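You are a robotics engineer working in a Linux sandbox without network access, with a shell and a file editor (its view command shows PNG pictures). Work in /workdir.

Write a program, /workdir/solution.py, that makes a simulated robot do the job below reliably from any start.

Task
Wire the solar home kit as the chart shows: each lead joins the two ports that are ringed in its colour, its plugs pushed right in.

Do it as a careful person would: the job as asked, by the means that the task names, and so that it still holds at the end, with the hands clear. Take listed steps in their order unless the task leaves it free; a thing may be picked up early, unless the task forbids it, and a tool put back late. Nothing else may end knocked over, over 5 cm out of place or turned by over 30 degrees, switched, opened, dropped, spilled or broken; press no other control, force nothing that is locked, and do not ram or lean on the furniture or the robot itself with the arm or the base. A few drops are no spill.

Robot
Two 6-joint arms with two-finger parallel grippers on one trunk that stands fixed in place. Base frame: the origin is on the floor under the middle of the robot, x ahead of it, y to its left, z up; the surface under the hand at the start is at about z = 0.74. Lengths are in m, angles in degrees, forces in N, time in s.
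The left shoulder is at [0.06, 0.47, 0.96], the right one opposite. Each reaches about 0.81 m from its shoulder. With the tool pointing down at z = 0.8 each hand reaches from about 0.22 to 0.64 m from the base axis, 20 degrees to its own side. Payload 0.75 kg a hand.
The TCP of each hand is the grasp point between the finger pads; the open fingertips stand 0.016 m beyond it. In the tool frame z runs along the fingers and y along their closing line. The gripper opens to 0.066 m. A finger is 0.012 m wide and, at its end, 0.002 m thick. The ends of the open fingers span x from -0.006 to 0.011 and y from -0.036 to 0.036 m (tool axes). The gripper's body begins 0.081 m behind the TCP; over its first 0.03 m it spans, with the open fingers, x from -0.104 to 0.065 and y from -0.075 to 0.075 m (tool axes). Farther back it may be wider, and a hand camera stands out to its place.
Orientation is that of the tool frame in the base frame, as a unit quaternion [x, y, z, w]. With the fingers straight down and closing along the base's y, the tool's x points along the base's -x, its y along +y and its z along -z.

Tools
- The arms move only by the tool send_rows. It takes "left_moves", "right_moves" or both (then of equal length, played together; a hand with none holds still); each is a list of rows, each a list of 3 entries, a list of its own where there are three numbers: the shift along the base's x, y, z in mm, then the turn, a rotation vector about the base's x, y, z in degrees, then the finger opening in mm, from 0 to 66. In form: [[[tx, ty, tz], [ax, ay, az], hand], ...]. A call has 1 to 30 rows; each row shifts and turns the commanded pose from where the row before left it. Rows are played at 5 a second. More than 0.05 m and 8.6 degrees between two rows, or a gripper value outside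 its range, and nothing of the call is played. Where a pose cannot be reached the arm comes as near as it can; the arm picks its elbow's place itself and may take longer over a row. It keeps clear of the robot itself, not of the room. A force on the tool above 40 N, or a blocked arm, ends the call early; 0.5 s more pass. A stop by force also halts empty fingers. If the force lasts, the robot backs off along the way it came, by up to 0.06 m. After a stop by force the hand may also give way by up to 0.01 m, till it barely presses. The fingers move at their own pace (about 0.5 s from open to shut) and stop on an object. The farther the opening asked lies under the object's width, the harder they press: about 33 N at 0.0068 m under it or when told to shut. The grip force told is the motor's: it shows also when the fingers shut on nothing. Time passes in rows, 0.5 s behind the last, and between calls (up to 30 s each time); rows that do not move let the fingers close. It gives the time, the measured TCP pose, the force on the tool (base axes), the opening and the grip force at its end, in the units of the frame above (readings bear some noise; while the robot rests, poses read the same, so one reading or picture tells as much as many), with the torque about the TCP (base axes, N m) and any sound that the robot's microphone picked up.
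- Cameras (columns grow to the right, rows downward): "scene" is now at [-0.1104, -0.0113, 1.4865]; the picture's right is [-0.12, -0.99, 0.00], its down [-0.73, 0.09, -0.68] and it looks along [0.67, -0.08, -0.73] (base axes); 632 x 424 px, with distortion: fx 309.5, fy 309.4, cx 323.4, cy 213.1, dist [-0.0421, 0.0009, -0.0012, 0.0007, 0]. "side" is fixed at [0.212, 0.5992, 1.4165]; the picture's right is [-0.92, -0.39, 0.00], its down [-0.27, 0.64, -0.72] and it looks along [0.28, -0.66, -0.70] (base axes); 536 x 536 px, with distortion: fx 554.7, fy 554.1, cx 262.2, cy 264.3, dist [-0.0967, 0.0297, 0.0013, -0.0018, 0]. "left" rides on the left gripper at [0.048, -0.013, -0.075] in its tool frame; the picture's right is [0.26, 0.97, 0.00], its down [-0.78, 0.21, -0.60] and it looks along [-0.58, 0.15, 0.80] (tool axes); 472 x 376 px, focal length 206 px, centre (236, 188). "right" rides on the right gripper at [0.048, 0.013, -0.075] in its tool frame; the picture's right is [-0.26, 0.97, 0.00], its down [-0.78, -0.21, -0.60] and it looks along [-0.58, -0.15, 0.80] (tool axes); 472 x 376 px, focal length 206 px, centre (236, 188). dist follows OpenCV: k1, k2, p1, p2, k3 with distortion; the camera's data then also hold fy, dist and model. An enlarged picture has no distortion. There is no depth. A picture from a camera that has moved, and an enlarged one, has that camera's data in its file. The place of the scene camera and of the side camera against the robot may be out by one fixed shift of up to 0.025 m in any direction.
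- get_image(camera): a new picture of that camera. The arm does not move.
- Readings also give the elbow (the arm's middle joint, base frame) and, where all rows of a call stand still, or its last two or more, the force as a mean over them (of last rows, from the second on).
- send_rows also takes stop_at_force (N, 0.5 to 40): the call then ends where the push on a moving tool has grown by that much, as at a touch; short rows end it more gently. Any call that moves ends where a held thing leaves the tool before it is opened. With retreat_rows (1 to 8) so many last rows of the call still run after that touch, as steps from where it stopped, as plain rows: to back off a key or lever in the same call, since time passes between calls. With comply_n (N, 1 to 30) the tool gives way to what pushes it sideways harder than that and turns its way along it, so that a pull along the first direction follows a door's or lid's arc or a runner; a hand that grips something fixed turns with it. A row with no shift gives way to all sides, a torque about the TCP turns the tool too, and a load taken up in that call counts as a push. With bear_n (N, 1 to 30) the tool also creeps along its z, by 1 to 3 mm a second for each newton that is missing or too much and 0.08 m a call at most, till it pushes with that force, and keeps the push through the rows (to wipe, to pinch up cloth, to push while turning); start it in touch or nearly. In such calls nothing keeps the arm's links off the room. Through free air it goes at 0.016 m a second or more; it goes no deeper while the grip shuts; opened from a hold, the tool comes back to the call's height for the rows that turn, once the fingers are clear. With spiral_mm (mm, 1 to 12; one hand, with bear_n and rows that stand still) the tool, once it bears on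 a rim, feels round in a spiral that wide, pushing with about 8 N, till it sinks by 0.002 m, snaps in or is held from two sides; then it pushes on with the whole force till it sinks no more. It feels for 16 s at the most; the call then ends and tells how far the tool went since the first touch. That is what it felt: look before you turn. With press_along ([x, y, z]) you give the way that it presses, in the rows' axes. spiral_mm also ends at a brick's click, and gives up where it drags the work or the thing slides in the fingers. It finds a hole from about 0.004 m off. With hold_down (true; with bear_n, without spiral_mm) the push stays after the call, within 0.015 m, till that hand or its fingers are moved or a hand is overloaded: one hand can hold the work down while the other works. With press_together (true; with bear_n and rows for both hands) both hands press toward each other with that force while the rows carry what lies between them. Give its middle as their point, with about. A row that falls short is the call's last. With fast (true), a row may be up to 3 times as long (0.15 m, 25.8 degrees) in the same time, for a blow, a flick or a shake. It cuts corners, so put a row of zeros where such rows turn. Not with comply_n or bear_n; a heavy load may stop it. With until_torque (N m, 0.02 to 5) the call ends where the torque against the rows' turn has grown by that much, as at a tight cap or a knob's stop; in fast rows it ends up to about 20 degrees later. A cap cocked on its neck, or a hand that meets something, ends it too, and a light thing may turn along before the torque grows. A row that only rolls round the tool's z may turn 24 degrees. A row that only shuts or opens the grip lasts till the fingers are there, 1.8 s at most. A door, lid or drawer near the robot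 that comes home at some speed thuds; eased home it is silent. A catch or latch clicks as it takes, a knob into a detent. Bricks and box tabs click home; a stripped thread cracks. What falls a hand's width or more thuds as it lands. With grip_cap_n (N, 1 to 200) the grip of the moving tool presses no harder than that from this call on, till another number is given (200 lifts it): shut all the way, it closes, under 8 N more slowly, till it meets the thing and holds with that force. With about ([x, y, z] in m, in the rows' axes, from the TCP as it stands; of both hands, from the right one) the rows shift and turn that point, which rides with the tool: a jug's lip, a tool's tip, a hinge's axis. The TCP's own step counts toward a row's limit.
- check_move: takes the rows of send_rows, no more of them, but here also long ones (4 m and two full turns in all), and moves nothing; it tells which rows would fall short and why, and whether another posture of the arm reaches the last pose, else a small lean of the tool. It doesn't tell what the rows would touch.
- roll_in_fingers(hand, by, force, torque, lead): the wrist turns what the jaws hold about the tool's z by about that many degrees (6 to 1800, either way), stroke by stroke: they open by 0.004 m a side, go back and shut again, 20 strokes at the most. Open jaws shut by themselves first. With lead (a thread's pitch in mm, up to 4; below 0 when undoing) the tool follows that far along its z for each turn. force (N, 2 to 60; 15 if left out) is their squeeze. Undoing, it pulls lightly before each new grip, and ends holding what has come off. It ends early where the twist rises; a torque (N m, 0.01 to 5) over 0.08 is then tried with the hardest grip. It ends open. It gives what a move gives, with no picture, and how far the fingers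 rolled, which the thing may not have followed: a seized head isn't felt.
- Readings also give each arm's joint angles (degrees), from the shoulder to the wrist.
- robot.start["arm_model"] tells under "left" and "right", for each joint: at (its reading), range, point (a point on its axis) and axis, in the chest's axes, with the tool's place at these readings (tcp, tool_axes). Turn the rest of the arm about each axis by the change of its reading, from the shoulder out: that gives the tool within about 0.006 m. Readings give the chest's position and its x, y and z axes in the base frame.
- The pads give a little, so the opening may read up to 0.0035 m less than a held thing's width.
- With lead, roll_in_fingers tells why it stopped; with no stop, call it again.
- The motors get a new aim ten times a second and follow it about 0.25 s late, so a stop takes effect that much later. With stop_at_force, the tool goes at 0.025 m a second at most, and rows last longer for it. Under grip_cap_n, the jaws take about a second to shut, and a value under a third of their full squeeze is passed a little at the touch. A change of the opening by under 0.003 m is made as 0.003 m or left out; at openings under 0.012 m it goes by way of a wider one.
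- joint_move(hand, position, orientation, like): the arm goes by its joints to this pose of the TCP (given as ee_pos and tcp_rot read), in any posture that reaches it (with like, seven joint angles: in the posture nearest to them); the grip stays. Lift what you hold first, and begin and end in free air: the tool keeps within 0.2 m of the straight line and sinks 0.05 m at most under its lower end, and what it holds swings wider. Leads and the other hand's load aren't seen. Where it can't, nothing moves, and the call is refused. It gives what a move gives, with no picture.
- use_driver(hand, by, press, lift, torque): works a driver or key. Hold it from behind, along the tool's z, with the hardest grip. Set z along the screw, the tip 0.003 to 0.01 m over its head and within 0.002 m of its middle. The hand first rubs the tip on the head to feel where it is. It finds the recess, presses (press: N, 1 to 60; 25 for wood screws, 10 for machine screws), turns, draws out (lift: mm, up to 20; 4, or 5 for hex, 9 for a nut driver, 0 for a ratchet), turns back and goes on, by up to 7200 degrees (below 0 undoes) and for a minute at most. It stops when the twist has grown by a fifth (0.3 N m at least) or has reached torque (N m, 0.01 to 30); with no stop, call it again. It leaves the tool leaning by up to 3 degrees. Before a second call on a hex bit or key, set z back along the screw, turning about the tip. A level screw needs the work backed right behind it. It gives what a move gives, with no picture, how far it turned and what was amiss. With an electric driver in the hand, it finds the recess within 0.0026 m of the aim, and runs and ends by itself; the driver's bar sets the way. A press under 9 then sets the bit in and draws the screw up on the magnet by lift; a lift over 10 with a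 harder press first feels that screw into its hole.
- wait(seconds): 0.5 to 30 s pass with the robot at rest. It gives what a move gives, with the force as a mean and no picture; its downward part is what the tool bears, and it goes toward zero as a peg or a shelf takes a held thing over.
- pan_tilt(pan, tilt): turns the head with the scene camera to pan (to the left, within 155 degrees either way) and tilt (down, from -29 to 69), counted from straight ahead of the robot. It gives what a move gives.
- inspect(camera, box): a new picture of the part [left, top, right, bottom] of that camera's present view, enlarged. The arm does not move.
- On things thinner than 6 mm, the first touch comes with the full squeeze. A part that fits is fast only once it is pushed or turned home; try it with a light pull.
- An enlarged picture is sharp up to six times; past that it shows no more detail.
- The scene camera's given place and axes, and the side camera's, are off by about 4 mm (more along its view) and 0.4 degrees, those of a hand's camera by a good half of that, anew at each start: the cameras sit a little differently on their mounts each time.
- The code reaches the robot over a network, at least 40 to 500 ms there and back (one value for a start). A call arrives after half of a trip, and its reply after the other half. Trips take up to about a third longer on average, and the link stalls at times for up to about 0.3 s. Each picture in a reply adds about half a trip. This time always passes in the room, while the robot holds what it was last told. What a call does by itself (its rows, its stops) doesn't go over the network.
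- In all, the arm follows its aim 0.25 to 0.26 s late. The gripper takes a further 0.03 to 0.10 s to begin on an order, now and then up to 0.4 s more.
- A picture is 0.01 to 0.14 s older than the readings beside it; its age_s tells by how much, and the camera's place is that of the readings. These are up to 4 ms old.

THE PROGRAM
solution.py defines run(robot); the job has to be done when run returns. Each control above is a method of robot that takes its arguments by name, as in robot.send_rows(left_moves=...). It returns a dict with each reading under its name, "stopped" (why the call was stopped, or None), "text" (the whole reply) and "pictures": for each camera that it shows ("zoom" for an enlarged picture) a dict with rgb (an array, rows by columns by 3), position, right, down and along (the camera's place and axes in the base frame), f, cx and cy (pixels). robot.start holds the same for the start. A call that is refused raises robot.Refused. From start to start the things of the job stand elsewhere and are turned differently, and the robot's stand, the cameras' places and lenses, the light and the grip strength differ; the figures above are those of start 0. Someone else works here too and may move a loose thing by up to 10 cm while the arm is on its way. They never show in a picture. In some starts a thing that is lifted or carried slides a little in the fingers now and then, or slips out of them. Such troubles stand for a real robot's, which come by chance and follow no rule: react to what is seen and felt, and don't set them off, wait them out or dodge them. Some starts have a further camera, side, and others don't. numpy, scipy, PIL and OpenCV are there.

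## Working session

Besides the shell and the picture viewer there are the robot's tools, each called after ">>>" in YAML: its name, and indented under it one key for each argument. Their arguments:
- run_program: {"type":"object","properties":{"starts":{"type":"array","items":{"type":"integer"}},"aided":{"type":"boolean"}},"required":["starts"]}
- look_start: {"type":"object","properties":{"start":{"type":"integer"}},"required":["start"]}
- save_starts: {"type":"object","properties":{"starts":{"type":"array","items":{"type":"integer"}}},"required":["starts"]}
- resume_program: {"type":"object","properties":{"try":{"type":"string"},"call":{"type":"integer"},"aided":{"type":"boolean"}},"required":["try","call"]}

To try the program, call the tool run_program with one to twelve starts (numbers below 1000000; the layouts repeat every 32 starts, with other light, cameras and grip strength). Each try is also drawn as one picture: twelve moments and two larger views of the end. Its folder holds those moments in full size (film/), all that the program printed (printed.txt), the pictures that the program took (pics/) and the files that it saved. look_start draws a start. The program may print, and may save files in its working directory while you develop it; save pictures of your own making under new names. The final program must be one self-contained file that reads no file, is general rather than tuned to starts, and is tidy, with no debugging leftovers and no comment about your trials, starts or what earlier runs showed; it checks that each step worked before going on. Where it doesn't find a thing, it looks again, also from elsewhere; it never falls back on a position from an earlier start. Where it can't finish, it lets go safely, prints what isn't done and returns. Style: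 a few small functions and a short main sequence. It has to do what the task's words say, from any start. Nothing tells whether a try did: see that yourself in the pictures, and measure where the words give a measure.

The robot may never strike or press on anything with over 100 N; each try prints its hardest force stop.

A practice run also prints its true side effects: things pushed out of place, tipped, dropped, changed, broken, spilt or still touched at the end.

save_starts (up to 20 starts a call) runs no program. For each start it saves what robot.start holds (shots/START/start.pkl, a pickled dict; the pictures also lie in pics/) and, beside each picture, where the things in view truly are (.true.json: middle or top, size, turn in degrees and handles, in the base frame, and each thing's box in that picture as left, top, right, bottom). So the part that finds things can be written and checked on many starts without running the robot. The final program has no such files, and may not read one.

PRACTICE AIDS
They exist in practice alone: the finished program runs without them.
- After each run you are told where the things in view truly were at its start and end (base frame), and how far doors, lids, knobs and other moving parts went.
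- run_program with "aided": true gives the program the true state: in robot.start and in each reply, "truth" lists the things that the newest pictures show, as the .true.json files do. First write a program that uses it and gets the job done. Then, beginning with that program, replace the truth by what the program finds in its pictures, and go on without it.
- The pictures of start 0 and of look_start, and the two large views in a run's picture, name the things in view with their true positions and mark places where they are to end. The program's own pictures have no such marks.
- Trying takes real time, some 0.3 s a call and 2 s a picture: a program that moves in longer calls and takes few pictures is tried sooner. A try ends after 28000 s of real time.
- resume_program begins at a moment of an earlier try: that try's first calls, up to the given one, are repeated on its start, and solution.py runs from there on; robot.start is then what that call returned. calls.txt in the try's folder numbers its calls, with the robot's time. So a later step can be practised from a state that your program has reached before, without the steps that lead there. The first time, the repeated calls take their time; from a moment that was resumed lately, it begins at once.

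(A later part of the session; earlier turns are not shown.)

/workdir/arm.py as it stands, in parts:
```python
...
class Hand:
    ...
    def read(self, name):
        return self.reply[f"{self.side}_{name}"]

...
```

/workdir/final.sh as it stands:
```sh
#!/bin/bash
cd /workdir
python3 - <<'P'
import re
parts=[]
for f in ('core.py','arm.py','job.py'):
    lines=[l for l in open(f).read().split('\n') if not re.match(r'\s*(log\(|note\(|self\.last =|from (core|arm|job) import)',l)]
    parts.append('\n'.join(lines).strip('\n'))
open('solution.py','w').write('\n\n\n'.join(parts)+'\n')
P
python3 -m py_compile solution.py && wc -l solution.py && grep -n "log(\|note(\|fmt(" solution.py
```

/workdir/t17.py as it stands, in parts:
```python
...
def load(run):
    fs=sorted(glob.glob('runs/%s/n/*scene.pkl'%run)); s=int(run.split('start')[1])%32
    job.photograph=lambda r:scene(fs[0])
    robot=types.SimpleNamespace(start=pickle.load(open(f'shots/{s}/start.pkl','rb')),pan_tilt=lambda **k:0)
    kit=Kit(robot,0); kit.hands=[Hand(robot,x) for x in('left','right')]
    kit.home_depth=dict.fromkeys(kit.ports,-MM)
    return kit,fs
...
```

```bash
cd /workdir && cat job.py
```

```text
from core import *
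from arm import *


# ---------------------------------------------------------------- the scene

# Blocks behind each device's port, in mm: front, back, half width, height.
BLOCKS = {"box": [(0, 60, 89, 61), (95, 300, 900, 400)],
          "yellow": [(0, 65, 54, 66), (25, 65, 54, 90)],
          "red": [(0, 50, 47, 64)],
          "blue": [(0, 50, 27, 58), (6, 42, 17, 97)],
          "green": [(0, 50, 27, 58), (6, 42, 17, 97)],
          "white": [(0, 50, 29, 58)]}
PLUG_BLOCKS = [(-28, 0, 7, 37), (-55, -28, 2, 33)]
DECK_X, DECK_Z = 0.16, 0.9
# In the power box's frame: the bounds of the free table top, and places well within them.
TABLE_FRONT, TABLE_SIDES = -0.245, (-0.36, 0.52)
PLACES = np.array(list(product(range(-195, -100, 15), range(-300, 470, 15), [(LYING_Z - PORT_Z) / MM]))) * MM
ELBOW_ROOM = np.array(list(product(range(-24, 26), range(-14, 15), [0]))) * MM


def photograph(robot):
    """A sharp picture of the whole table top from the head."""
    lens = robot.get_image(camera="scene")["pictures"]["scene"]
    middle = apply(inv(camera_pose(lens)), np.array([0.4, 0, TABLE]))
    step = np.array(lens["rgb"].shape[1::-1]) / 1450 * middle[2]
    tiles = [enlarge(robot, "scene", lens, middle + np.r_[step * [i, j] * 0.96, 0], step[1] / 2)
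             for i in (-1, 0, 1) for j in (-0.5, 0.5)]
    picture = stitch(tiles)
    return View(picture, camera_pose(picture))


class Kit:
    """The kit as the head camera sees it. A port goes by (colour, 1 for left or -1 for right); its x points inward."""

    def __init__(self, robot, pan):
        self.robot, self.hands, self.history, self.failures = robot, [], [], []
        robot.pan_tilt(pan=pan, tilt=52)
        view = photograph(robot)
        rings = {colour: find_rings(view, colour) for colour in COLOURS}
        if any(len(pair) < 2 for pair in rings.values()):
            raise Trouble("not all the ports are seen")
        middle = min(rings["blue"], key=lambda blue: min(distance(blue, red) for red in rings["red"]))
        box, seen = view.fit(ring_outline(BOX_PLACES), middle, (30, 30, 30, 0.4, 0.4, 10), (3, 3, 2, 1.5, 1, 0.7, 0.5))
        if seen < 0.5:
            raise Trouble("the power box is not seen")
        view.pose = self.camera = raised(view.pose, PORT_Z - box[2, 3])
        self.box = frame(np.r_[box[:2, 3], PORT_Z], heading(box))
        self.ports, self.devices = {}, {"box": self.box}
        for colour in COLOURS:
            inner = self.box @ frame((0, BOX_PLACES[colour], 0))
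            outer = self.devices[colour] = max(find_rings(view, colour), key=lambda ring: distance(ring, inner))
            self.ports[colour, 1], self.ports[colour, -1] = sorted((inner, outer), key=lambda port: -port[1, 3])
        self.inserted, self.loose, self.cords, self.others = {}, {}, {}, {}
        self.home_depth = dict.fromkeys(self.ports, np.inf)
        self.seated, self.pinned, self.clearance = set(), set(COLOURS), None
        log("box", self.box[:3, 3] * 1e3)

    def survey(self):
        """Looks how plugs and cords lie. A plug is seated if it has snapped in and is as deep as it has been since."""
        view = photograph(self.robot)
        view.pose = self.camera
        found = {key: find_inserted(view, key[0], port) for key, port in self.ports.items()}
        self.inserted = {key: plug for key, plug in found.items() if plug is not None}
        depths = {key: BODY / 2 - distance(plug, self.ports[key]) for key, plug in self.inserted.items()}
        self.home_depth.update({key: max(depth, self.home_depth[key]) for key, depth in depths.items()})
        self.seated = {key for key, depth in depths.items() if depth > self.home_depth[key] - 1.1 * MM}
        self.trace_cords(view)
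        self.loose = {colour: [] for colour in COLOURS}
        log("in", *["%s%d:%.1f" % (k[0][0], k[1], (inv(self.ports[k]) @ p)[0, 3] * 1e3 + 14) for k, p in self.inserted.items()])
        self.spot_plugs(view)
        note(view, "scene")

    def trace_cords(self, view):
        """Maps the cords. A loose lead that touches a plugged one is pinned, unless it has just been laid there."""
        cords = self.cords = {colour: find_cord(view, colour, self.in_front) for colour in COLOURS}
        self.others = {colour: sum(cords.values()) > cords[colour] for colour in COLOURS}
        plugged = np.any([cords[colour] & bool(self.anchors(colour)) for colour in COLOURS], 0)
        self.clearance = cv2.distanceTransform(np.uint8(~plugged), cv2.DIST_L2, 3) * MM
        laid = set(self.history[-1:]) - self.pinned
        self.pinned = {colour for colour in set(COLOURS) - laid
                       if not self.anchors(colour) and np.sum(self.clearance[cords[colour]] < 6 * MM) > 8}
        log("pinned", *self.pinned)

    def spot_plugs(self, view):
        """Adds the likeliest loose plugs in the view, up to two plugs of a colour."""
        for colour, plugs in self.loose.items():
            known = [plug for key, plug in self.inserted.items() if key[0] == colour]
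            found = find_plugs(view, colour, self.in_front) if len(known + plugs) < 2 else ()
            for _, plug in sorted(found, key=lambda pair: 0.3 * len(self.failed_at(pair[1])) - pair[0]):
                rays = [unit(other[:3, 3] - view.pose[:3, 3]) for other in known + plugs]
                if len(rays) < 2 and all(norm(np.cross(plug[:3, 3] - view.pose[:3, 3], ray)) > 0.015 for ray in rays):
                    plugs.append(plug)
        log("loose", *["%s:%d,%d,%d,c%.1f" % (c[0], p[0, 3] * 1e3, p[1, 3] * 1e3, heading(p), self.clutter(c, p)) for c, l in self.loose.items() for p in l])

    def failed_at(self, plug):
        """The jobs that have failed on a plug that lay like this one."""
        return [job for job in self.failures if distance(job.plug @ NOSE, plug @ NOSE) < 0.015]

    def in_front(self, points):
        """Which points lie on the table, in front of the devices."""
        before = np.all([apply(inv(device), points)[..., 0] < -3 * MM for device in self.devices.values()], 0)
        x, y, _ = np.moveaxis(apply(inv(self.box), points), -1, 0)
        return (before | (x < -0.1)) & (x > TABLE_FRONT) & (TABLE_SIDES[0] < y) & (y < TABLE_SIDES[1])

    def room(self, points):
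        """How far each point is from the devices, the seated plugs, the chart and the robot's deck."""
        distances = [norm(np.maximum(points[..., ::2] - [DECK_X, DECK_Z], 0), axis=-1)]
        things = [(self.devices[name], blocks) for name, blocks in BLOCKS.items()]
        for pose, blocks in things + [(self.ports[key], PLUG_BLOCKS) for key in self.seated]:
            x, y, _ = np.moveaxis(apply(inv(pose), points), -1, 0)
            for front, back, half, height in np.multiply(blocks, MM):
                beyond = np.array([np.maximum(front - x, x - back), abs(y) - half, points[..., 2] - TABLE - height])
                distances.append(norm(np.maximum(beyond, 0), axis=0) + np.minimum(beyond.max(0), 0))
        return np.min(distances, 0)

    def clutter(self, colour, plug):
        """How much other leads are in the way at that plug; a cord across it counts about 4."""
        return 50 * read_plan(self.others[colour], apply(plug, ELBOW_ROOM)).mean()

    def anchors(self, colour):
        return [port for key, port in self.ports.items() if key[0] == colour and key in self.inserted]

    def undone(self, colours=COLOURS):
        return [key for key in self.ports if key[0] in colours and key not in self.seated]


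def look_about(kit, hand):
    """Looks with the hand's camera for the plugs that the head camera has missed."""
    for y in (0.3, 0.08):
        spot = np.array([kit.box[0, 3] - 0.13, y * hand.outward, TABLE])
        hand.move(frame(spot + [-0.12, 0, 0.18]) @ pointing(0), 0.04)
        kit.spot_plugs(hand.look(spot, 0.14))


# ---------------------------------------------------------------- planning

# A job takes a plug to its port or, for a stage, to a spot on the table. Without a port it pulls the lead free.
# The fingers are tilted along the plug and lean across it.
Job = namedtuple("Job", "cost colour plug hand tilt lean key staged end_lean spot by_cord",
                 defaults=(None, True, 0, None, False))
# A plug is first drawn back: out of its port, or from under a cord that lies across its pin.
DRAWN = frame((-0.022, 0, 0.002))
# A straight lead, in the frame of one of its plugs.
TRAIL = np.linspace(0, -0.36, 25)[:, None] * [1, 0, 0]


def hand_points(opening):
    """Points on the fingers, the rail, the camera and the housing, in the fingertips' frame."""
    rows = [(5 + 0.33 * up, opening / 2 + min(2 + 0.47 * up, 25), up) for up in (0, 10, 20, 30, 45, 60, 80)]
    fingers = [(x * i, y * j, -up) for x, y, up in rows for i in (-1, 1) for j in (-1, 0, 1)]
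    rail = product((-25, 25), np.linspace(-75, 75, 7), (-97, -127))
    camera = product((40, 65), (-25, 25), (-80, -105))
    housing = product((-104, -60, 30), (-25, 25), (-115, -165))
    return np.array([*fingers, *rail, *camera, *housing]) * MM


def grasp(tilt, lean=0):
    """The fingertips' pose in the frame of a plug."""
    return frame((2 * MM, 0, -1.5 * MM), roll=lean) @ pointing(tilt)


def ajar(colour):
    """The opening that leaves a little room on either side of a plug, in mm."""
    return WIDTH[colour] / MM + 9


def strain(kit, hand, colour, poses):
    """How near these poses bring the arm to its limits and the hand to other things; infinite if too near."""
    room = kit.room(np.array([apply(pose, hand_points(ajar(colour))) for pose in poses])).min()
    if room < 2 * MM:
        return np.inf
    joints = [BENT]
    for pose in poses:
        joints.append(hand.solve(pose, joints[-1]))
        if joints[-1] is None:
            return np.inf
    slack = np.minimum(joints[1:] - LOWEST, HIGHEST - joints[1:]).min()
    return max(0, 10 - slack) / 3 + max(0, 10 - room / MM) / 4


def best_lean(most, cost):
    best = (np.inf, 0)
    for lean in sorted(range(-most, most + 1, 8), key=abs):
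        if abs(lean) / 8 < best[0]:
            best = min(best, (abs(lean) / 8 + cost(lean), lean))
    return best


def ways_to_take(kit, colour, plug):
    def at_plug(lean):
        hold, drawn = level(plug) @ grasp(tilt, lean), level(plug) @ DRAWN @ grasp(tilt, lean)
        return strain(kit, hand, colour, [hold, hold @ frame((0, 0, -0.05)), drawn, raised(drawn, 0.05)])

    for tilt, hand in product((20, 30, 40, 10, 0, -15, -30), kit.hands):
        cost, lean = best_lean(24, at_plug)
        cost += abs(tilt - 24) / 10 + kit.clutter(colour, plug)
        cost += sum(2 + 2 * (job.tilt == tilt) for job in kit.failed_at(plug))
        if cost < np.inf:
            yield Job(cost, colour, plug, hand, tilt, lean)


def twists(job, goal):
    """Whether the wrist goes the long way round to bring the plug there, which would twist the cord."""
    ends = [job.hand.solve(level(job.plug) @ grasp(job.tilt, job.lean)), job.hand.solve(goal @ grasp(job.tilt))]
    turns = [joints[0] - joints[3] * np.cos(np.radians(joints[4])) - joints[5] for joints in ends if joints is not None]
    return np.ptp(turns) > 190


def to_port(kit, job, key):
    """The job, ending at that port."""
    def at_port(lean):
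        hold = port @ frame((-BODY / 2, 0, 0), roll=lean) @ grasp(job.tilt)
        poses = [hold, hold @ frame((0, 0, -0.04)), frame(port[:3, :3] @ [-0.05, 0, 0.03]) @ hold]
        return strain(kit, job.hand, job.colour, poses)

    port = kit.ports[key]
    cost, lean = best_lean(0 if job.colour == "white" else 24, at_port) if job.tilt > 0 else (np.inf, 0)
    cost += 10 * twists(job, port @ frame(roll=lean))
    return job._replace(cost=job.cost + cost, key=key, staged=False, end_lean=lean)


def other_end(kit, job):
    """Where the cord of that plug leads to."""
    ends = [apply(port, np.array([-0.05, 0, 0])) for port in kit.anchors(job.colour)]
    ends += [plug[:3, 3] for plug in kit.loose[job.colour] if plug is not job.plug]
    return (ends + [apply(job.plug, TRAIL[-1])])[0]


def beginning(kit, job, key):
    """What it costs to begin a lead with that plug and port. Each plug belongs on its own side; the cord should trail."""
    if kit.anchors(job.colour):
        return 0
    astray = (job.plug[1, 3] - other_end(kit, job)[1]) * key[1] < -0.05
    backward = max(0, -apply(inv(job.plug), kit.ports[key][:3, 3])[0])
    return 30 * backward + 20 * astray + 20 * (job.colour in kit.pinned)


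def jobs_for(kit, colour):
    """All ways to get on with that lead."""
    takes = [take for plug in kit.loose[colour] for take in ways_to_take(kit, colour, plug)]
    if colour in kit.pinned:
        for take in takes:
            rightward = take.plug[1, 3] < other_end(kit, take)[1]
            yield take._replace(cost=take.cost + 20 * rightward + 8 * (take.hand.side == "right"))
    for key in kit.undone([colour]):
        if key in kit.inserted:
            yield from (to_port(kit, take, key) for take in ways_to_take(kit, colour, kit.inserted[key]))
            continue
        for take in takes:
            cost = take.cost + beginning(kit, take, key)
            yield to_port(kit, take._replace(cost=cost), key)
            yield take._replace(cost=cost + 7, key=key)


def pointing_away(start, place):
    """The level pose at that place that points away from start."""
    return frame(place, np.degrees(np.arctan2(*(place - start)[1::-1])))


def tugs_for(kit, colour):
    """Ways to take a lead by its cord, to draw into the open a plug that is not found or cannot be taken."""
    cord, anchors = CELLS[kit.cords[colour]] + [0, 0, LYING_Z], kit.anchors(colour)
    wanted, start = (kit.loose[colour] + [kit.box])[0], (anchors + kit.loose[colour] + [kit.box])[0]
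    for point, key in product(cord[::50], kit.undone([colour])[:1]):
        piece = cord[norm(cord - point, axis=1) < 0.015]
        middle = piece.mean(0)
        _, spreads, (along, _, _) = np.linalg.svd(piece - middle, full_matrices=False)
        if spreads[1] < spreads[0] / 4 and all(norm(middle - port[:3, 3]) > 0.12 for port in anchors):
            pose = pointing_away(middle - along * (along @ (middle - start[:3, 3])), middle)
            for take in ways_to_take(kit, colour, pose):
                yield take._replace(cost=take.cost + abs(take.lean) + 50 * distance(pose, wanted), key=key, by_cord=True)


def pulling_spots(kit, job):
    """Spots to pull the plug to so that its lead comes out from under the plugged cords, with their costs."""
    end = other_end(kit, job)
    for place in apply(kit.box, PLACES):
        spot, gain = pointing_away(end, place), norm(place - end) - norm(job.plug[:3, 3] - end)
        if gain > 0.04 and kit.room(apply(spot, TRAIL)).min() > 0.015:
            nearness = np.maximum(0, 0.05 - read_plan(kit.clearance, apply(spot, TRAIL))).sum()
            clutter = kit.clutter(job.colour, spot) + kit.clutter(job.colour, spot @ frame(TRAIL[-2]))
            yield 120 * nearness + clutter / 2 + 20 * norm(place - job.plug[:3, 3]), spot
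< truncated lines 284-302 >
... its hand can serve, if it needs one, or None."""
    def handy(spot):
        hold = spot @ frame(roll=job.end_lean) @ grasp(job.tilt)
        return strain(kit, job.hand, job.colour, [hold, raised(hold, 0.05)]) < 3 and not twists(job, spot)

    if not job.staged:
        return job
    spots = sorted((parking_spots if job.key else pulling_spots)(kit, job), key=lambda pair: pair[0])
    for spot in islice(filter(handy, (spot for _, spot in spots)), 40):
        if not job.key or leads_on(kit, job.key, spot):
            log("  spot", (inv(kit.box) @ spot)[:2, 3] * 1e3, round(heading(spot)))
            return job._replace(spot=spot)
    return None


def first_feasible(kit, jobs):
    return next(filter(None, (with_spot(kit, job) for job in jobs)), None)


def choose(kit, offers):
    """The next job: a lead that is begun comes first, then those for the right side, nearest to the devices first."""
    def rank(colour):
        begun = kit.anchors(colour) or kit.history[-1:] == [colour]
        depth = np.mean([kit.box[0, 3] - plug[0, 3] for plug in kit.loose[colour]] or 1)
        setbacks = kit.history.count(colour) // 7 + [job.colour for job in kit.failures].count(colour) // 3
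        return (0 if begun else depth + 0.2 * (kit.devices[colour][1, 3] > kit.box[1, 3])) + 0.2 * setbacks

    colours = sorted((colour for colour in COLOURS if kit.history.count(colour) < 12), key=rank)
    jobs = (job for colour in colours for job in sorted(offers(kit, colour), key=lambda job: job.cost))
    return first_feasible(kit, (job for job in jobs if job.cost < 40))


# ---------------------------------------------------------------- handling

TOUCH = 6


class Load:
    """A plug in the fingers."""

    def __init__(self, hand, colour, held):
        self.hand, self.colour, self.held = hand, colour, held

    @property
    def on_side(self):
        return self.hand.read("opening") < WIDTH[self.colour] - 1.65 * MM

    @property
    def fits(self):
        """Whether the plug is held fit to be plugged in: not by its edges, nor a USB plug on its side."""
        return self.hand.read("opening") < WIDTH[self.colour] - 0.2 * MM and not (self.on_side and self.colour == "white")

    @property
    def pose(self):
        return self.hand.pose @ self.held

    def move(self, goal, stride):
        self.hand.move(goal @ inv(self.held), stride)

    def sight(self):
        """Looks how the plug sits in the fingers. Gives the view."""
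        guess, outline = self.pose, plug_outline(self.colour, self.on_side)
        view = self.hand.look(apply(guess, np.array([0.012, 0, 0])), 0.036)
        pitched = [guess @ frame(pitch=pitch) for pitch in range(-18, 19, 3)]
        found, score = view.search(outline, pitched, grid(7 * MM, 0.7 * MM)[:, [0, 2, 1]] @ guess[:3, :3].T, 0.7 * MM)
        sigma = (3, 0.5, 1.5, 4 if self.colour == "white" else 0.5, 5, 1)
        kept, slid = [view.fit(outline, start, sigma, (1.5, 1, 0.7, 0.5, 0.5), guess) for start in (guess, found)]
        found, seen = slid if slid[1] > kept[1] + 0.03 else kept
        note(view, "held", score=score, seen=seen, at=unscrew(inv(guess) @ found))
        if seen < 0.4:
            raise Trouble(f"the {self.colour} plug is not seen in the fingers")
        self.held = inv(self.hand.pose) @ found
        return view


def sight_plug(hand, colour, guess, reach):
    """The pose of a plug that is not held, as the hand's camera sees it. Its cord may keep it rolled or tipped."""
    def best_fit(yaw):
        fits = [view.fit(outline, start @ frame((0, 0, 0), yaw, pitch, roll), (10, 10, 5, 10, 10, 10))
                for pitch, roll in product((0, 20, -20), (0, 90, 45, -45))]
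        return max(fits, key=lambda fit: fit[1] - 0.1 * abs(fit[0][2, 0]))

    view, outline = hand.look(guess[:3, 3], reach + 0.03), plug_outline(colour)
    start = view.search(outline, [level(guess) @ frame(yaw=yaw) for yaw in range(-16, 17, 4)], grid(reach, 1.2 * MM))[0]
    (_, reversed_seen), (found, seen) = best_fit(180), best_fit(0)
    note(view, "plug", rev=reversed_seen, seen=seen, at=unscrew(inv(level(guess)) @ found), z=found[2, 3] * 1e3)
    if seen < max(0.48, reversed_seen - 0.02):
        raise Trouble(f"the {colour} plug does not lie as it seemed to")
    ray, sunk = found[:3, 3] - view.pose[:3, 3], max(0, LYING_Z - MM - found[2, 3])
    return frame(ray * sunk / ray[2]) @ found


def sight_port(view, colour, guess, reach):
    outline = ring_outline({colour: 0})
    found, score = view.search(outline, [guess], view.across(guess, reach, 0.7 * MM), MM)
    found, seen = view.fit(outline, found, (3, 3, 3, 0.01, 0.2, 0.2), (1.5, 1, 0.7, 0.5), guess)
    note(view, "port", score=score, seen=seen, at=unscrew(inv(guess) @ found))
    return found if seen > 0.2 else guess


def close_in(job):
    """Brings the open fingers over the plug by sight. Gives the plug's pose."""
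    hand, plug, hold = job.hand, job.plug, grasp(job.tilt, job.lean)
    hand.opening = ajar(job.colour) + 11
    hover = level(plug) @ hold @ frame((0, 0, -0.05))
    for height in (0.07, 0.035):
        if hand.reaches(raised(hover, height)):
            hand.move(raised(hover, height), 0.04)
            break
    for back, reach in ((0.05, 0.015), (0.027, 0.004), (0.015, 0.004)):
        hand.move(level(plug) @ hold @ frame((0, 0, -back)))
        plug = sight_plug(hand, job.colour, plug, reach)
        hand.opening = ajar(job.colour)
    return plug


def lower(hand, hold):
    """Takes the open fingers down to their hold, and eases off if they come to stand on something."""
    lag = hand.lag
    hand.move(hold, 0.006)
    log("  down", fmt(unscrew(inv(hold) @ hand.pose)), hand.read("contact_force"))
    if hand.read("contact_force")[2] < TOUCH and distance(hand.pose, hold) > 1.5 * MM:
        hand.nudge(hand.pose[:3, 3], gap(hand.pose, hold)[:3])
        log("  down", fmt(unscrew(inv(hold) @ hand.pose)), hand.read("contact_force"))
    if hand.read("contact_force")[2] > TOUCH:
        hand.relax(lag)
    if distance(hand.pose, hold) > 6 * MM:
        raise Trouble("something keeps the fingers off the plug")


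def pick(job, clutter):
    """Takes the plug and lifts it. The fingers shut gently first; if they feel a cord too, they try higher up."""
    hand, plug, lean = job.hand, close_in(job), abs(job.lean)
    for rise in (0, 1.5, 3)[int(clutter > 1.5):]:
        hand.grip(ajar(job.colour) - (5 - lean / 12) * (clutter > 6))
        lower(hand, raised(level(plug) @ grasp(job.tilt, job.lean), (rise + lean / 12) * MM))
        felt = hand.grip(0, 5)
        log("  felt", felt, hand.read("grasp_force"), hand.read("contact_force"), round(clutter, 1))
        if felt < WIDTH[job.colour] + (0.8 + lean / 12) * MM:
            break
    if not HEIGHT - 2 * MM < hand.grip(0) < WIDTH[job.colour] + 1.3 * MM:
        log("  shut", hand.read("opening"), hand.read("grasp_force"))
        hand.grip(ajar(job.colour))
        raise Trouble(f"the fingers have not closed on the {job.colour} plug alone")
    log("  shut", hand.read("opening"), hand.read("grasp_force"))
    x, _, z = (inv(hand.pose) @ plug)[:3, 3]
    load = Load(hand, job.colour, frame((x, 0, z)) @ inv(pointing(job.tilt)))
    load.move(load.pose @ DRAWN, 0.006)
    load.move(raised(load.pose, 0.05), 0.02)
    load.sight()
    return load


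def line_up(load, port, lean, gaps):
    """Brings the pin in front of the hole by sight. Gives the port's pose."""
    for away in gaps:
        goal, nose = port @ frame((-away * MM, 0, 0), roll=lean), load.pose @ NOSE
        if away > 12 or norm(gap(nose, goal)[3:]) > np.radians(3):
            load.move(goal @ inv(NOSE), 0.01)
        else:
            load.hand.nudge(nose[:3, 3], gap(nose, goal)[:3])
        port = sight_port(load.sight(), load.colour, port, 0.006 if away > 10 else 0.002)
        miss = unscrew(inv(port @ frame(roll=lean)) @ load.pose @ NOSE)
        log("  gap", away, fmt(miss))
        if away < 3 and norm(miss[1:3]) < 0.8 * MM and norm(miss[3:]) < np.radians(3):
            break
    if norm(miss[1:3]) > 2.5 * MM:
        raise Trouble(f"the {load.colour} plug does not line up with its port")
    return port


def push(load, port):
    """Pushes along the port's axis, harder and harder, while the hand is kept on it. True when the plug snaps in."""
    hand, nose, lag = load.hand, load.held @ NOSE, load.hand.lag
    pin = (hand.pose @ nose)[:3, 3]
    hand.nudge(pin, apply(port, np.array([2.5 * MM, 0, 0])) - pin)
    log("  push", 0, fmt(unscrew(inv(port) @ hand.pose @ nose)), hand.read("contact_force"), False)
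    lead, snapped = hand.aim - hand.joints, False
    for force in range(3, 33, 3):
        depth, *aside = (inv(port) @ hand.pose @ nose)[:3, 3]
        here, ahead = [hand.solve(port @ frame((depth + step, 0, 0)) @ inv(nose), hand.joints) for step in (0, MM / 2)]
        stuck, astray = force > 12 and depth < (force - 9) / 4 * MM, force > 3 and norm(aside) > 3 * MM
        if ahead is None or here is None or stuck or astray or depth > PIN + 4 * MM:
            break
        lead += 0.6 * (here - hand.joints)
        going = hand.press(ahead + lead, (hand.pose @ nose)[:3, 3], port[:3, 0] * force)
        snapped = "snap" in hand.reply["text"]
        log("  push", force, fmt(unscrew(inv(port) @ hand.pose @ nose)), hand.read("contact_force"), snapped)
        if snapped or not going:
            break
    hand.relax(lag)
    return snapped or "snap" in hand.reply["text"]


def plug_in(load, port, lean):
    """True when the plug has snapped in. One that has jammed in the port is left there, to be taken afresh."""
    load.move(port @ frame((-0.064, 0, 0.03), roll=lean), 0.02)
    load.sight()
    for first in ((24, 14), (13,), (13,), (13,)):
        port = line_up(load, port, lean, first + (8, 4.5, 2.5, 2, 2, 2))
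        if push(load, port @ frame(roll=lean)):
            return True
        load.sight()
        log("NB unsnapped", fmt(unscrew(inv(port) @ load.pose @ NOSE)))
        if (inv(port) @ load.pose @ NOSE)[0, 3] > 6 * MM:
            return False
    raise Trouble(f"the {load.colour} plug does not go in")


def carry(kit, job):
    """Does the job; but a plug that is not held fit for its port is only laid down, so that it falls flat."""
    load = pick(job, kit.clutter(job.colour, job.plug))
    if job.key and not load.fits:
        log("NB not flat", job.hand.read("opening"))
        job = first_feasible(kit, [job._replace(staged=True, end_lean=lean) for lean in ((40, -40) if load.on_side else (0,))])
        if job is None:
            raise Trouble(f"there is no room to lay the {load.colour} plug flat")
    if job.staged:
        for height in (0.05, 3 * MM):
            load.move(raised(job.spot, height) @ frame(roll=job.end_lean), 0.015)
    else:
        kit.home_depth[job.key] = np.inf
        if plug_in(load, kit.ports[job.key], job.end_lean):
            kit.home_depth[job.key] = -MM


def tug(kit, job):
    """Takes a lead by its cord, so lightly that a snagged cord slips, and draws it to the job's spot."""
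    hand, hold = job.hand, grasp(job.tilt, job.lean)
    hand.opening = ajar(job.colour)
    for height in (0.1, 0.02):
        hand.move(raised(job.plug, height) @ hold)
    lower(hand, raised(job.plug, -3.5 * MM) @ hold)
    if not MM < hand.grip(0, 7) < 8 * MM:
        raise Trouble(f"the fingers have not closed on the {job.colour} cord alone")
    log("  cord", hand.read("opening"), hand.pose[2, 3])
    for pose in (raised(job.plug, 0.03), raised(job.spot, 0.03), job.spot):
        hand.move(pose @ hold, 0.015)


def put_down(kit, hand):
    """Takes what is still held away from the devices and down to the table."""
    if hand.opening == 0 and hand.read("opening") > 8 * MM and hand.pose[2, 3] > TABLE + 0.015:
        pose, nearest = hand.pose, min(kit.ports.values(), key=lambda port: distance(port, hand.pose))
        if distance(nearest, pose) < 0.07:
            pose = frame(-0.05 * nearest[:3, 0]) @ pose
            hand.move(pose, 0.005)
        hand.move(raised(pose, TABLE + 8 * MM - pose[2, 3]), 0.01)


def let_go(hand, opening):
    """Opens the fingers and draws them back along their own line."""
    if hand.pose[2, 3] < TABLE + 0.12:
        hand.grip(opening)
        for _ in range(2):
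            hand.move(hand.pose @ frame((0, 0, -0.02)), 0.01)


def leave(hand):
    """Rises clear of the kit and parks."""
    for back in (0.02, 0.05, 0.1):
        clear = frame((-back, 0, TABLE + 0.14 - hand.pose[2, 3])) @ hand.pose
        if hand.pose[2, 3] < TABLE + 0.12 and hand.reaches(clear):
            hand.move(clear)
    hand.move(frame((0.22, 0.52 * hand.outward, 1.0)) @ pointing(0), 0.04)


def attempt(robot, step, *arguments):
    """Gives what the step gives, or True, and None if it meets with trouble."""
    try:
        return step(*arguments) or True
    except (Trouble, robot.Refused) as trouble:
        log("TROUBLE", step.__name__, trouble)
        print(trouble)
        return None


def withdraw(hand):
    return any(attempt(hand.robot, leave, hand) for _ in range(4))


def get_ready(kit, hand):
    calibrated = any(attempt(kit.robot, calibrate, hand, kit.box) for _ in range(2))
    return withdraw(hand) and calibrated


def next_job(kit):
    """From a fresh look. If that gives no job the hands' cameras look too, and at last a cord is tugged."""
    kit.survey()
    job = choose(kit, jobs_for)
    if job or not kit.undone():
        return job
    for hand in kit.hands:
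        attempt(kit.robot, look_about, kit, hand)
        withdraw(hand)
    return choose(kit, jobs_for) or choose(kit, tugs_for)


def perform(kit, job):
    """Does one job and lets go. True if the hand gets clear of the kit."""
    log("JOB", job.colour, job.hand.side, job.tilt, job.lean, "tug" if job.by_cord else "pull" if job.key is None else "%s %d %d" % ("spot" if job.staged else "port", (inv(kit.box) @ kit.ports[job.key])[1, 3] * 1e3, job.end_lean), "c%.1f" % job.cost)
    kit.history.append(job.colour)
    if not attempt(kit.robot, tug if job.by_cord else carry, kit, job):
        kit.failures.append(job)
        attempt(kit.robot, put_down, kit, job.hand)
    attempt(kit.robot, let_go, job.hand, ajar(job.colour))
    return withdraw(job.hand)


def run(robot):
    hands = [Hand(robot, side) for side in ("left", "right")]
    for hand in hands:
        withdraw(hand)
    kit = next(filter(None, (attempt(robot, Kit, robot, pan) for pan in (0, 12, -12, 0))), None)
    if kit is None:
        print("Not done: the ports were not found, so no lead is plugged in.")
        return
    kit.hands = [hand for hand in hands if get_ready(kit, hand)]
    while (job := next_job(kit)) and len(kit.failures) <= 20:
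        if not perform(kit, job):
            print(f"Not done: the {job.hand.side} hand does not get clear of the kit.")
            break
    for colour, side in kit.undone():
        print(f"Not done: the {'left' if side > 0 else 'right'} {colour} port has no plug right in.")
```

```bash
cd /workdir && sed -n 278,306p job.py && cat summ.py && cat dev.py
```

```text
    for place in apply(kit.box, PLACES):
        spot, gain = pointing_away(end, place), norm(place - end) - norm(job.plug[:3, 3] - end)
        if gain > 0.04 and kit.room(apply(spot, TRAIL)).min() > 0.015:
            nearness = np.maximum(0, 0.05 - read_plan(kit.clearance, apply(spot, TRAIL))).sum()
            clutter = kit.clutter(job.colour, spot) + kit.clutter(job.colour, spot @ frame(TRAIL[-2]))
            yield 120 * nearness + clutter / 2 + 20 * norm(place - job.plug[:3, 3]), spot


def parking_spots(kit, job):
    """Spots to lay the plug down between the arms, clear of other leads, its cord trailing, with their costs."""
    end, reach = other_end(kit, job), 0.25 if kit.anchors(job.colour) else 0.6
    for place, swerve in product(apply(kit.box, PLACES), (0, -45, 45)):
        way = norm(place - job.plug[:3, 3])
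        if 0.1 < norm(place - end) < reach and way > 0.04:
            spot = pointing_away(end, place) @ frame(yaw=swerve)
            yield kit.clutter(job.colour, spot) + 10 * abs(place[1]) + 3 * way + abs(swerve) / 45, spot


def leads_on(kit, key, spot):
    """Whether a hand can take a plug from that spot to that port."""
    return any(to_port(kit, take, key).cost < 5 + kit.clutter(key[0], spot) for take in ways_to_take(kit, key[0], spot))


def with_spot(kit, job):
    """The job with the best spot that its hand can serve, if it needs one, or None."""
    def handy(spot):
        hold = spot @ frame(roll=job.end_lean) @ grasp(job.tilt)
        return strain(kit, job.hand, job.colour, [hold, raised(hold, 0.05)]) < 3 and not twists(job, spot)

import sys,re
for d in sys.argv[1:]:
    print('==',d); cur=None
    def out():
        if cur: print(cur['job'],'| plug',cur['plug'],'dn',cur['dn'],'op',cur['op'],'| piv',cur['piv'],'held',min(cur['hs'] or [0]),'port',min(cur['ps'] or [0]),'gaps',cur['gaps'],cur['last'],'| push',cur['push'],*cur['x'])
    for l in open(d+'/dev.txt'):
        l=l.rstrip()
        if l.startswith('JOB'):
            out(); cur=dict(job=l[4:].replace("'",'').replace('(','').replace(')','').replace(',',''),plug=[],dn=0,op='',piv=0,hs=[],ps=[],gaps=0,last='',push=[],x=[])
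        elif l.startswith('errors'): print(l)
        elif cur is None: continue
        elif '_plug ' in l: cur['plug'].append(float(re.search(r'seen=(\S+)',l)[1]))
        elif '_held ' in l:
            cur['hs'].append(float(re.search(r'seen=(\S+)',l)[1]))
            if not cur['push']: cur['piv']=round(cur['piv']+float(re.search(r'at=\[(.*?)\]',l)[1].split()[4]),1)
        elif '_port ' in l: cur['ps'].append(float(re.search(r'seen=(\S+)',l)[1]))
        elif l.startswith('  down'): cur['dn']+=1
        elif l.startswith('  shut'): cur['op']=l.split()[1]
        elif l.startswith('  gap'): cur['gaps']+=1; cur['last']=','.join(re.search(r'\[(.*?)\]',l)[1].split()[1:3])
        elif l.startswith('  push'):
            w=l.split(); e='%s:%s%s'%(w[1],re.search(r'\[(.*?)\]',l)[1].split()[0],'!' if l.endswith('True') else '')
            if w[1]=='0': cur['push'].append(e)
            else: cur['push'][-1]=e
        elif l.startswith(('TROUBLE','STOP','NB')): cur['x'].append(l[:90])
    out()
import cv2,numpy as np,pickle,os
np.set_printoptions(precision=1,suppress=True,linewidth=200)
N=[0]; VIEWS=[]
def fmt(x):
    if isinstance(x,np.ndarray) and x.shape==(6,) and abs(x[:3]).max()<.5: return str(np.round(x*[1e3,1e3,1e3,57.3,57.3,57.3],1))
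    if isinstance(x,(float,np.floating)): return '%.2f'%x
    return str(x)
def log(*a):
    with open('dev.txt','a') as f: print(*a,file=f)
def note(view,tag,**k):
    from dbg import draw
    N[0]+=1; name='%03d_%s'%(N[0],tag.replace(' ','_'))
    log(name,*['%s=%s'%(a,fmt(b)) for a,b in k.items()])
    os.makedirs('n',exist_ok=True)
    cv2.imwrite('n/%s.jpg'%name,draw(view) if hasattr(view,'last') and tag!='scene' else view.rgb[...,::-1])
    if tag=='scene': pickle.dump(dict(rgb=cv2.imencode('.jpg',view.rgb,[1,97])[1],f=view.f,cx=view.centre[0]+.5,cy=view.centre[1]+.5,pose=view.pose),open('n/%s.pkl'%name,'wb'))
    if tag!='scene': pickle.dump(dict(rgb=view.rgb,f=view.f,cx=view.centre[0]+.5,cy=view.centre[1]+.5,pose=view.pose,k=k,last=getattr(view,'last',[None])[0]),open('n/%s.pkl'%name,'wb'))
```

```bash
cd /workdir && ./final.sh; python3 -m pyflakes solution.py 2>&1 | head; awk 'length>125{print FILENAME": "FNR": "length}' solution.py
```

```text
1197 solution.py
171:        warmth = np.log((r + 20) / (b + 20)) + np.clip((least - 190) / 150, 0, 0.2)
172:        return least / 120 if flat else 0.9 * np.log(least + 20) + 3 * np.minimum(warmth - np.median(warmth), 0.1)
174:        return -np.log(top + 20)
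python3.13: No module named pyflakes
solution.py: 24: 126
solution.py: 586: 126
solution.py: 1091: 127
```

```bash
cd /workdir && mkdir -p v5 && cp core.py arm.py job.py v5/ && cat > lint.py <<'P'
import ast,sys,builtins,collections
src=open('solution.py').read(); tree=ast.parse(src)
loads=collections.Counter(n.id for n in ast.walk(tree) if isinstance(n,ast.Name) and isinstance(n.ctx,ast.Load))
attrs=collections.Counter(n.attr for n in ast.walk(tree) if isinstance(n,ast.Attribute) and isinstance(n.ctx,ast.Load))
top=set()
for n in tree.body:
    if isinstance(n,(ast.FunctionDef,ast.ClassDef)): top.add(n.name)
    elif isinstance(n,(ast.Import,ast.ImportFrom)): top|={a.asname or a.name for a in n.names}
    elif isinstance(n,ast.Assign): top|={m.id for t in n.targets for m in ast.walk(t) if isinstance(m,ast.Name)}
print('unused top',[t for t in top if not loads[t]])
for f in ast.walk(tree):
    if isinstance(f,ast.FunctionDef):
        st={n.id for n in ast.walk(f) if isinstance(n,ast.Name) and isinstance(n.ctx,ast.Store)}|{a.arg for a in f.args.args}|{n.name for n in ast.walk(f) if isinstance(n,ast.ExceptHandler) and n.name}
        ld={n.id for n in ast.walk(f) if isinstance(n,ast.Name) and isinstance(n.ctx,ast.Load)}
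        u=st-ld-{'_','self'}
        if u: print('unused in',f.name,u)
        if f.end_lineno-f.lineno>26: print('long',f.name,f.end_lineno-f.lineno)
    if isinstance(f,ast.ClassDef):
        for m in f.body:
            if isinstance(m,ast.FunctionDef) and not attrs[m.name] and not m.name.startswith('__'): print('unused method',m.name)
for n in ast.walk(tree):
    if isinstance(n,ast.Attribute) and isinstance(n.ctx,ast.Store) and not attrs[n.attr]: print('unused attr',n.attr)
stores={n.id for n in ast.walk(tree) if isinstance(n,ast.Name) and isinstance(n.ctx,ast.Store)}|{a.arg for n in ast.walk(tree) if isinstance(n,ast.arguments) for a in n.args+n.kwonlyargs+[x for x in (n.vararg,n.kwarg) if x]}|{n.name for n in ast.walk(tree) if isinstance(n,(ast.FunctionDef,ast.ClassDef,ast.ExceptHandler))}
print('undefined',[k for k in loads if k not in stores|top and not hasattr(builtins,k)])
print('long lines',[(i+1,len(l)) for i,l in enumerate(src.split('\n')) if len(l)>125])
P
python3 lint.py; ls runs | tail -30; ls runs/038_start128; cat runs/038_start128/printed.txt | head -30
```

```text
unused top ['run']
long plug_outline 27
unused in sight_port {'score'}
unused in tug {'kit'}
unused in relax {'refusal'}
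unused in sight {'score'}
undefined []
long lines [(24, 126), (586, 126), (1091, 127)]
029_start74
030_start74
031_start74
032_start74
033_start74
034_start74
035_start69
035_start74
035_start80
035_start84
036_start107
036_start109
036_start110
036_start111
036_start113
036_start115
036_start116
036_start117
036_start119
036_start120
036_start123
036_start99
037_start107
037_start113
037_start120
037_start123
038_start128
038_start129
038_start130
038_start132
calls.txt
dev.txt
film
film.png
n
pics
printed.txt
solution.py
something keeps the fingers off the plug
something keeps the fingers off the plug
something keeps the fingers off the plug
```

```bash
cd /workdir && for d in runs/036* runs/037* runs/038*; do echo $d $(grep -c ^JOB $d/dev.txt) $(grep -c TROUBLE $d/dev.txt) $(grep -c '^STOP' $d/dev.txt) $(tail -1 $d/calls.txt | cut -c1-60); done; cat runs/03[678]*/dev.txt | grep TROUBLE | sed 's/yellow\|red\|blue\|green\|white/C/g; s/left\|right/S/' | cut -c1-110 | sort | uniq -c | sort -rn
```

```text
runs/036_start107 15 1 1 641 708.6 s inspect
runs/036_start109 14 1 0 616 752.2 s inspect
runs/036_start110 18 1 0 759 1242.8 s inspect
runs/036_start111 15 1 2 705 936.2 s inspect
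runs/036_start113 18 4 3 751 1138.2 s inspect
runs/036_start115 14 0 0 623 869.8 s inspect
runs/036_start116 13 0 0 590 694.2 s inspect
runs/036_start117 13 0 0 626 790.2 s inspect
runs/036_start119 14 1 1 638 706.4 s inspect
runs/036_start120 17 4 2 772 862.7 s send_rows
runs/036_start123 14 2 2 696 785.6 s inspect
runs/036_start99 16 0 0 715 943.1 s inspect
runs/037_start107 14 0 0 650 717.3 s inspect
runs/037_start113 15 0 0 727 1092.3 s inspect
runs/037_start120 16 2 0 760 840.4 s inspect
runs/037_start123 14 0 1 707 795.6 s inspect
runs/038_start128 23 3 1 897 1116.3 s inspect
runs/038_start129 18 1 1 792 1134.9 s inspect
runs/038_start130 20 2 0 887 1101.8 s inspect
runs/038_start132 18 0 1 754 1296.1 s inspect
      5 TROUBLE carry something keeps the fingers off the plug
      3 TROUBLE carry something keeps the fingers off the C plug
      2 TROUBLE carry the fingers have not closed on the C plug alone
      2 TROUBLE carry the C plug does not go in
      2 TROUBLE carry something holds the S hand back
      1 TROUBLE tug the fingers have not closed on the C cord alone
      1 TROUBLE put_down stopped in row 6 (S hand): the force on the tool passed its limit at 40 N (the readings are f
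      1 TROUBLE put_down stopped in row 3 (S hand): the force on the tool passed its limit at 41 N (the readings are f
      1 TROUBLE carry the C plug is not seen in the fingers
      1 TROUBLE carry the C plug does not line up with its port
      1 TROUBLE carry stopped in row 5 (S hand): the force on the tool passed its limit at 40 N (the readings are from
      1 TROUBLE carry stopped in row 4 (S hand): the held thing left the tool; the commanded pose is now the measuC on
      1 TROUBLE carry stopped in row 2 (S hand): the force on the tool passed its limit at 40 N (the readings are from
      1 TROUBLE calibrate something holds the S hand back
```

```bash
cd /workdir && ls shots/3/pics; python3 -c "
import json
d=json.load(open('shots/3/pics/000_scene.true.json'))
print(type(d)); 
for t in (d if isinstance(d,list) else d.get('things',d)): print(str(t)[:230])
"; cat runs/038_start128/calls.txt | awk '{print $4}' | sort | uniq -c
```

```text
000_left.json
000_left.png
000_left.true.json
000_right.json
000_right.png
000_right.true.json
000_scene.json
000_scene.png
000_scene.true.json
000_side.json
000_side.png
000_side.true.json
<class 'dict'>
{'name': 'yellow test lead', 'centre': [0.432, -0.045, 0.743], 'corners': [[0.418, 0.103, 0.746], [0.445, -0.194, 0.746], [0.445, -0.194, 0.746], [0.418, 0.103, 0.746]], 'top_z': 0.746, 'box': [308, 266, 402, 271]}
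{'name': 'yellow plug', 'centre': [0.416, 0.125, 0.746], 'size': [0.013, 0.012, 0.048], 'yaw': 5.0, 'tilt': 90, 'foot_top_z': [0.74, 0.752], 'box': [293, 266, 308, 270]}
{'name': 'yellow plug', 'centre': [0.447, -0.215, 0.746], 'size': [0.013, 0.012, 0.048], 'yaw': -175.0, 'tilt': 90, 'foot_top_z': [0.74, 0.752], 'box': [402, 265, 417, 270]}
{'name': 'red test lead', 'centre': [0.376, -0.01, 0.743], 'corners': [[0.366, 0.139, 0.746], [0.396, -0.157, 0.747], [0.396, -0.157, 0.747], [0.366, 0.139, 0.746]], 'top_z': 0.747, 'box': [294, 279, 392, 286]}
{'name': 'red plug', 'centre': [0.364, 0.16, 0.746], 'size': [0.013, 0.012, 0.048], 'yaw': 4.0, 'tilt': 90, 'foot_top_z': [0.74, 0.752], 'box': [278, 278, 294, 284]}
{'name': 'red plug', 'centre': [0.402, -0.178, 0.746], 'size': [0.013, 0.012, 0.048], 'yaw': -164.0, 'tilt': 89, 'foot_top_z': [0.74, 0.753], 'box': [392, 275, 407, 282]}
{'name': 'blue test lead', 'centre': [0.47, -0.143, 0.743], 'corners': [[0.465, 0.006, 0.746], [0.473, -0.292, 0.746], [0.473, -0.292, 0.746], [0.465, 0.006, 0.746]], 'top_z': 0.746, 'box': [340, 257, 433, 263]}
{'name': 'blue plug', 'centre': [0.465, 0.028, 0.746], 'size': [0.013, 0.012, 0.048], 'yaw': 2.0, 'tilt': 90, 'foot_top_z': [0.74, 0.752], 'box': [325, 255, 340, 260]}
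{'name': 'blue plug', 'centre': [0.474, -0.314, 0.746], 'size': [0.013, 0.012, 0.048], 'yaw': -178.0, 'tilt': 90, 'foot_top_z': [0.74, 0.752], 'box': [433, 260, 447, 265]}
{'name': 'green test lead', 'centre': [0.387, -0.147, 0.743], 'corners': [[0.363, -0.294, 0.746], [0.363, -0.294, 0.746], [0.411, 0.0, 0.746], [0.411, 0.0, 0.746]], 'top_z': 0.746, 'box': [341, 272, 440, 294]}
{'name': 'green plug', 'centre': [0.414, 0.022, 0.746], 'size': [0.013, 0.012, 0.048], 'yaw': -9.0, 'tilt': 90, 'foot_top_z': [0.74, 0.752], 'box': [326, 268, 342, 274]}
{'name': 'green plug', 'centre': [0.36, -0.316, 0.746], 'size': [0.013, 0.012, 0.048], 'yaw': 172.0, 'tilt': 90, 'foot_top_z': [0.74, 0.752], 'box': [440, 291, 456, 298]}
{'name': 'white test lead', 'centre': [0.508, -0.055, 0.743], 'corners': [[0.499, 0.094, 0.746], [0.516, -0.204, 0.746], [0.516, -0.204, 0.746], [0.499, 0.094, 0.746]], 'top_z': 0.746, 'box': [314, 247, 403, 251]}
{'name': 'white plug', 'centre': [0.498, 0.115, 0.746], 'size': [0.016, 0.012, 0.047], 'yaw': 3.0, 'tilt': 90, 'foot_top_z': [0.74, 0.752], 'box': [300, 245, 314, 250]}
{'name': 'white plug', 'centre': [0.517, -0.225, 0.746], 'size': [0.016, 0.012, 0.047], 'yaw': -177.0, 'tilt': 90, 'foot_top_z': [0.74, 0.752], 'box': [403, 247, 418, 253]}
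{'name': 'wiring chart', 'centre': [0.735, -0.181, 0.904], 'size': [0.42, 0.158, 0.328], 'yaw': -88.0, 'tilt': 0, 'foot_top_z': [0.74, 1.068], 'box': [336, 122, 470, 222]}
     25 get_image
    329 inspect
     18 joint_move
      1 pan_tilt
    524 send_rows
```

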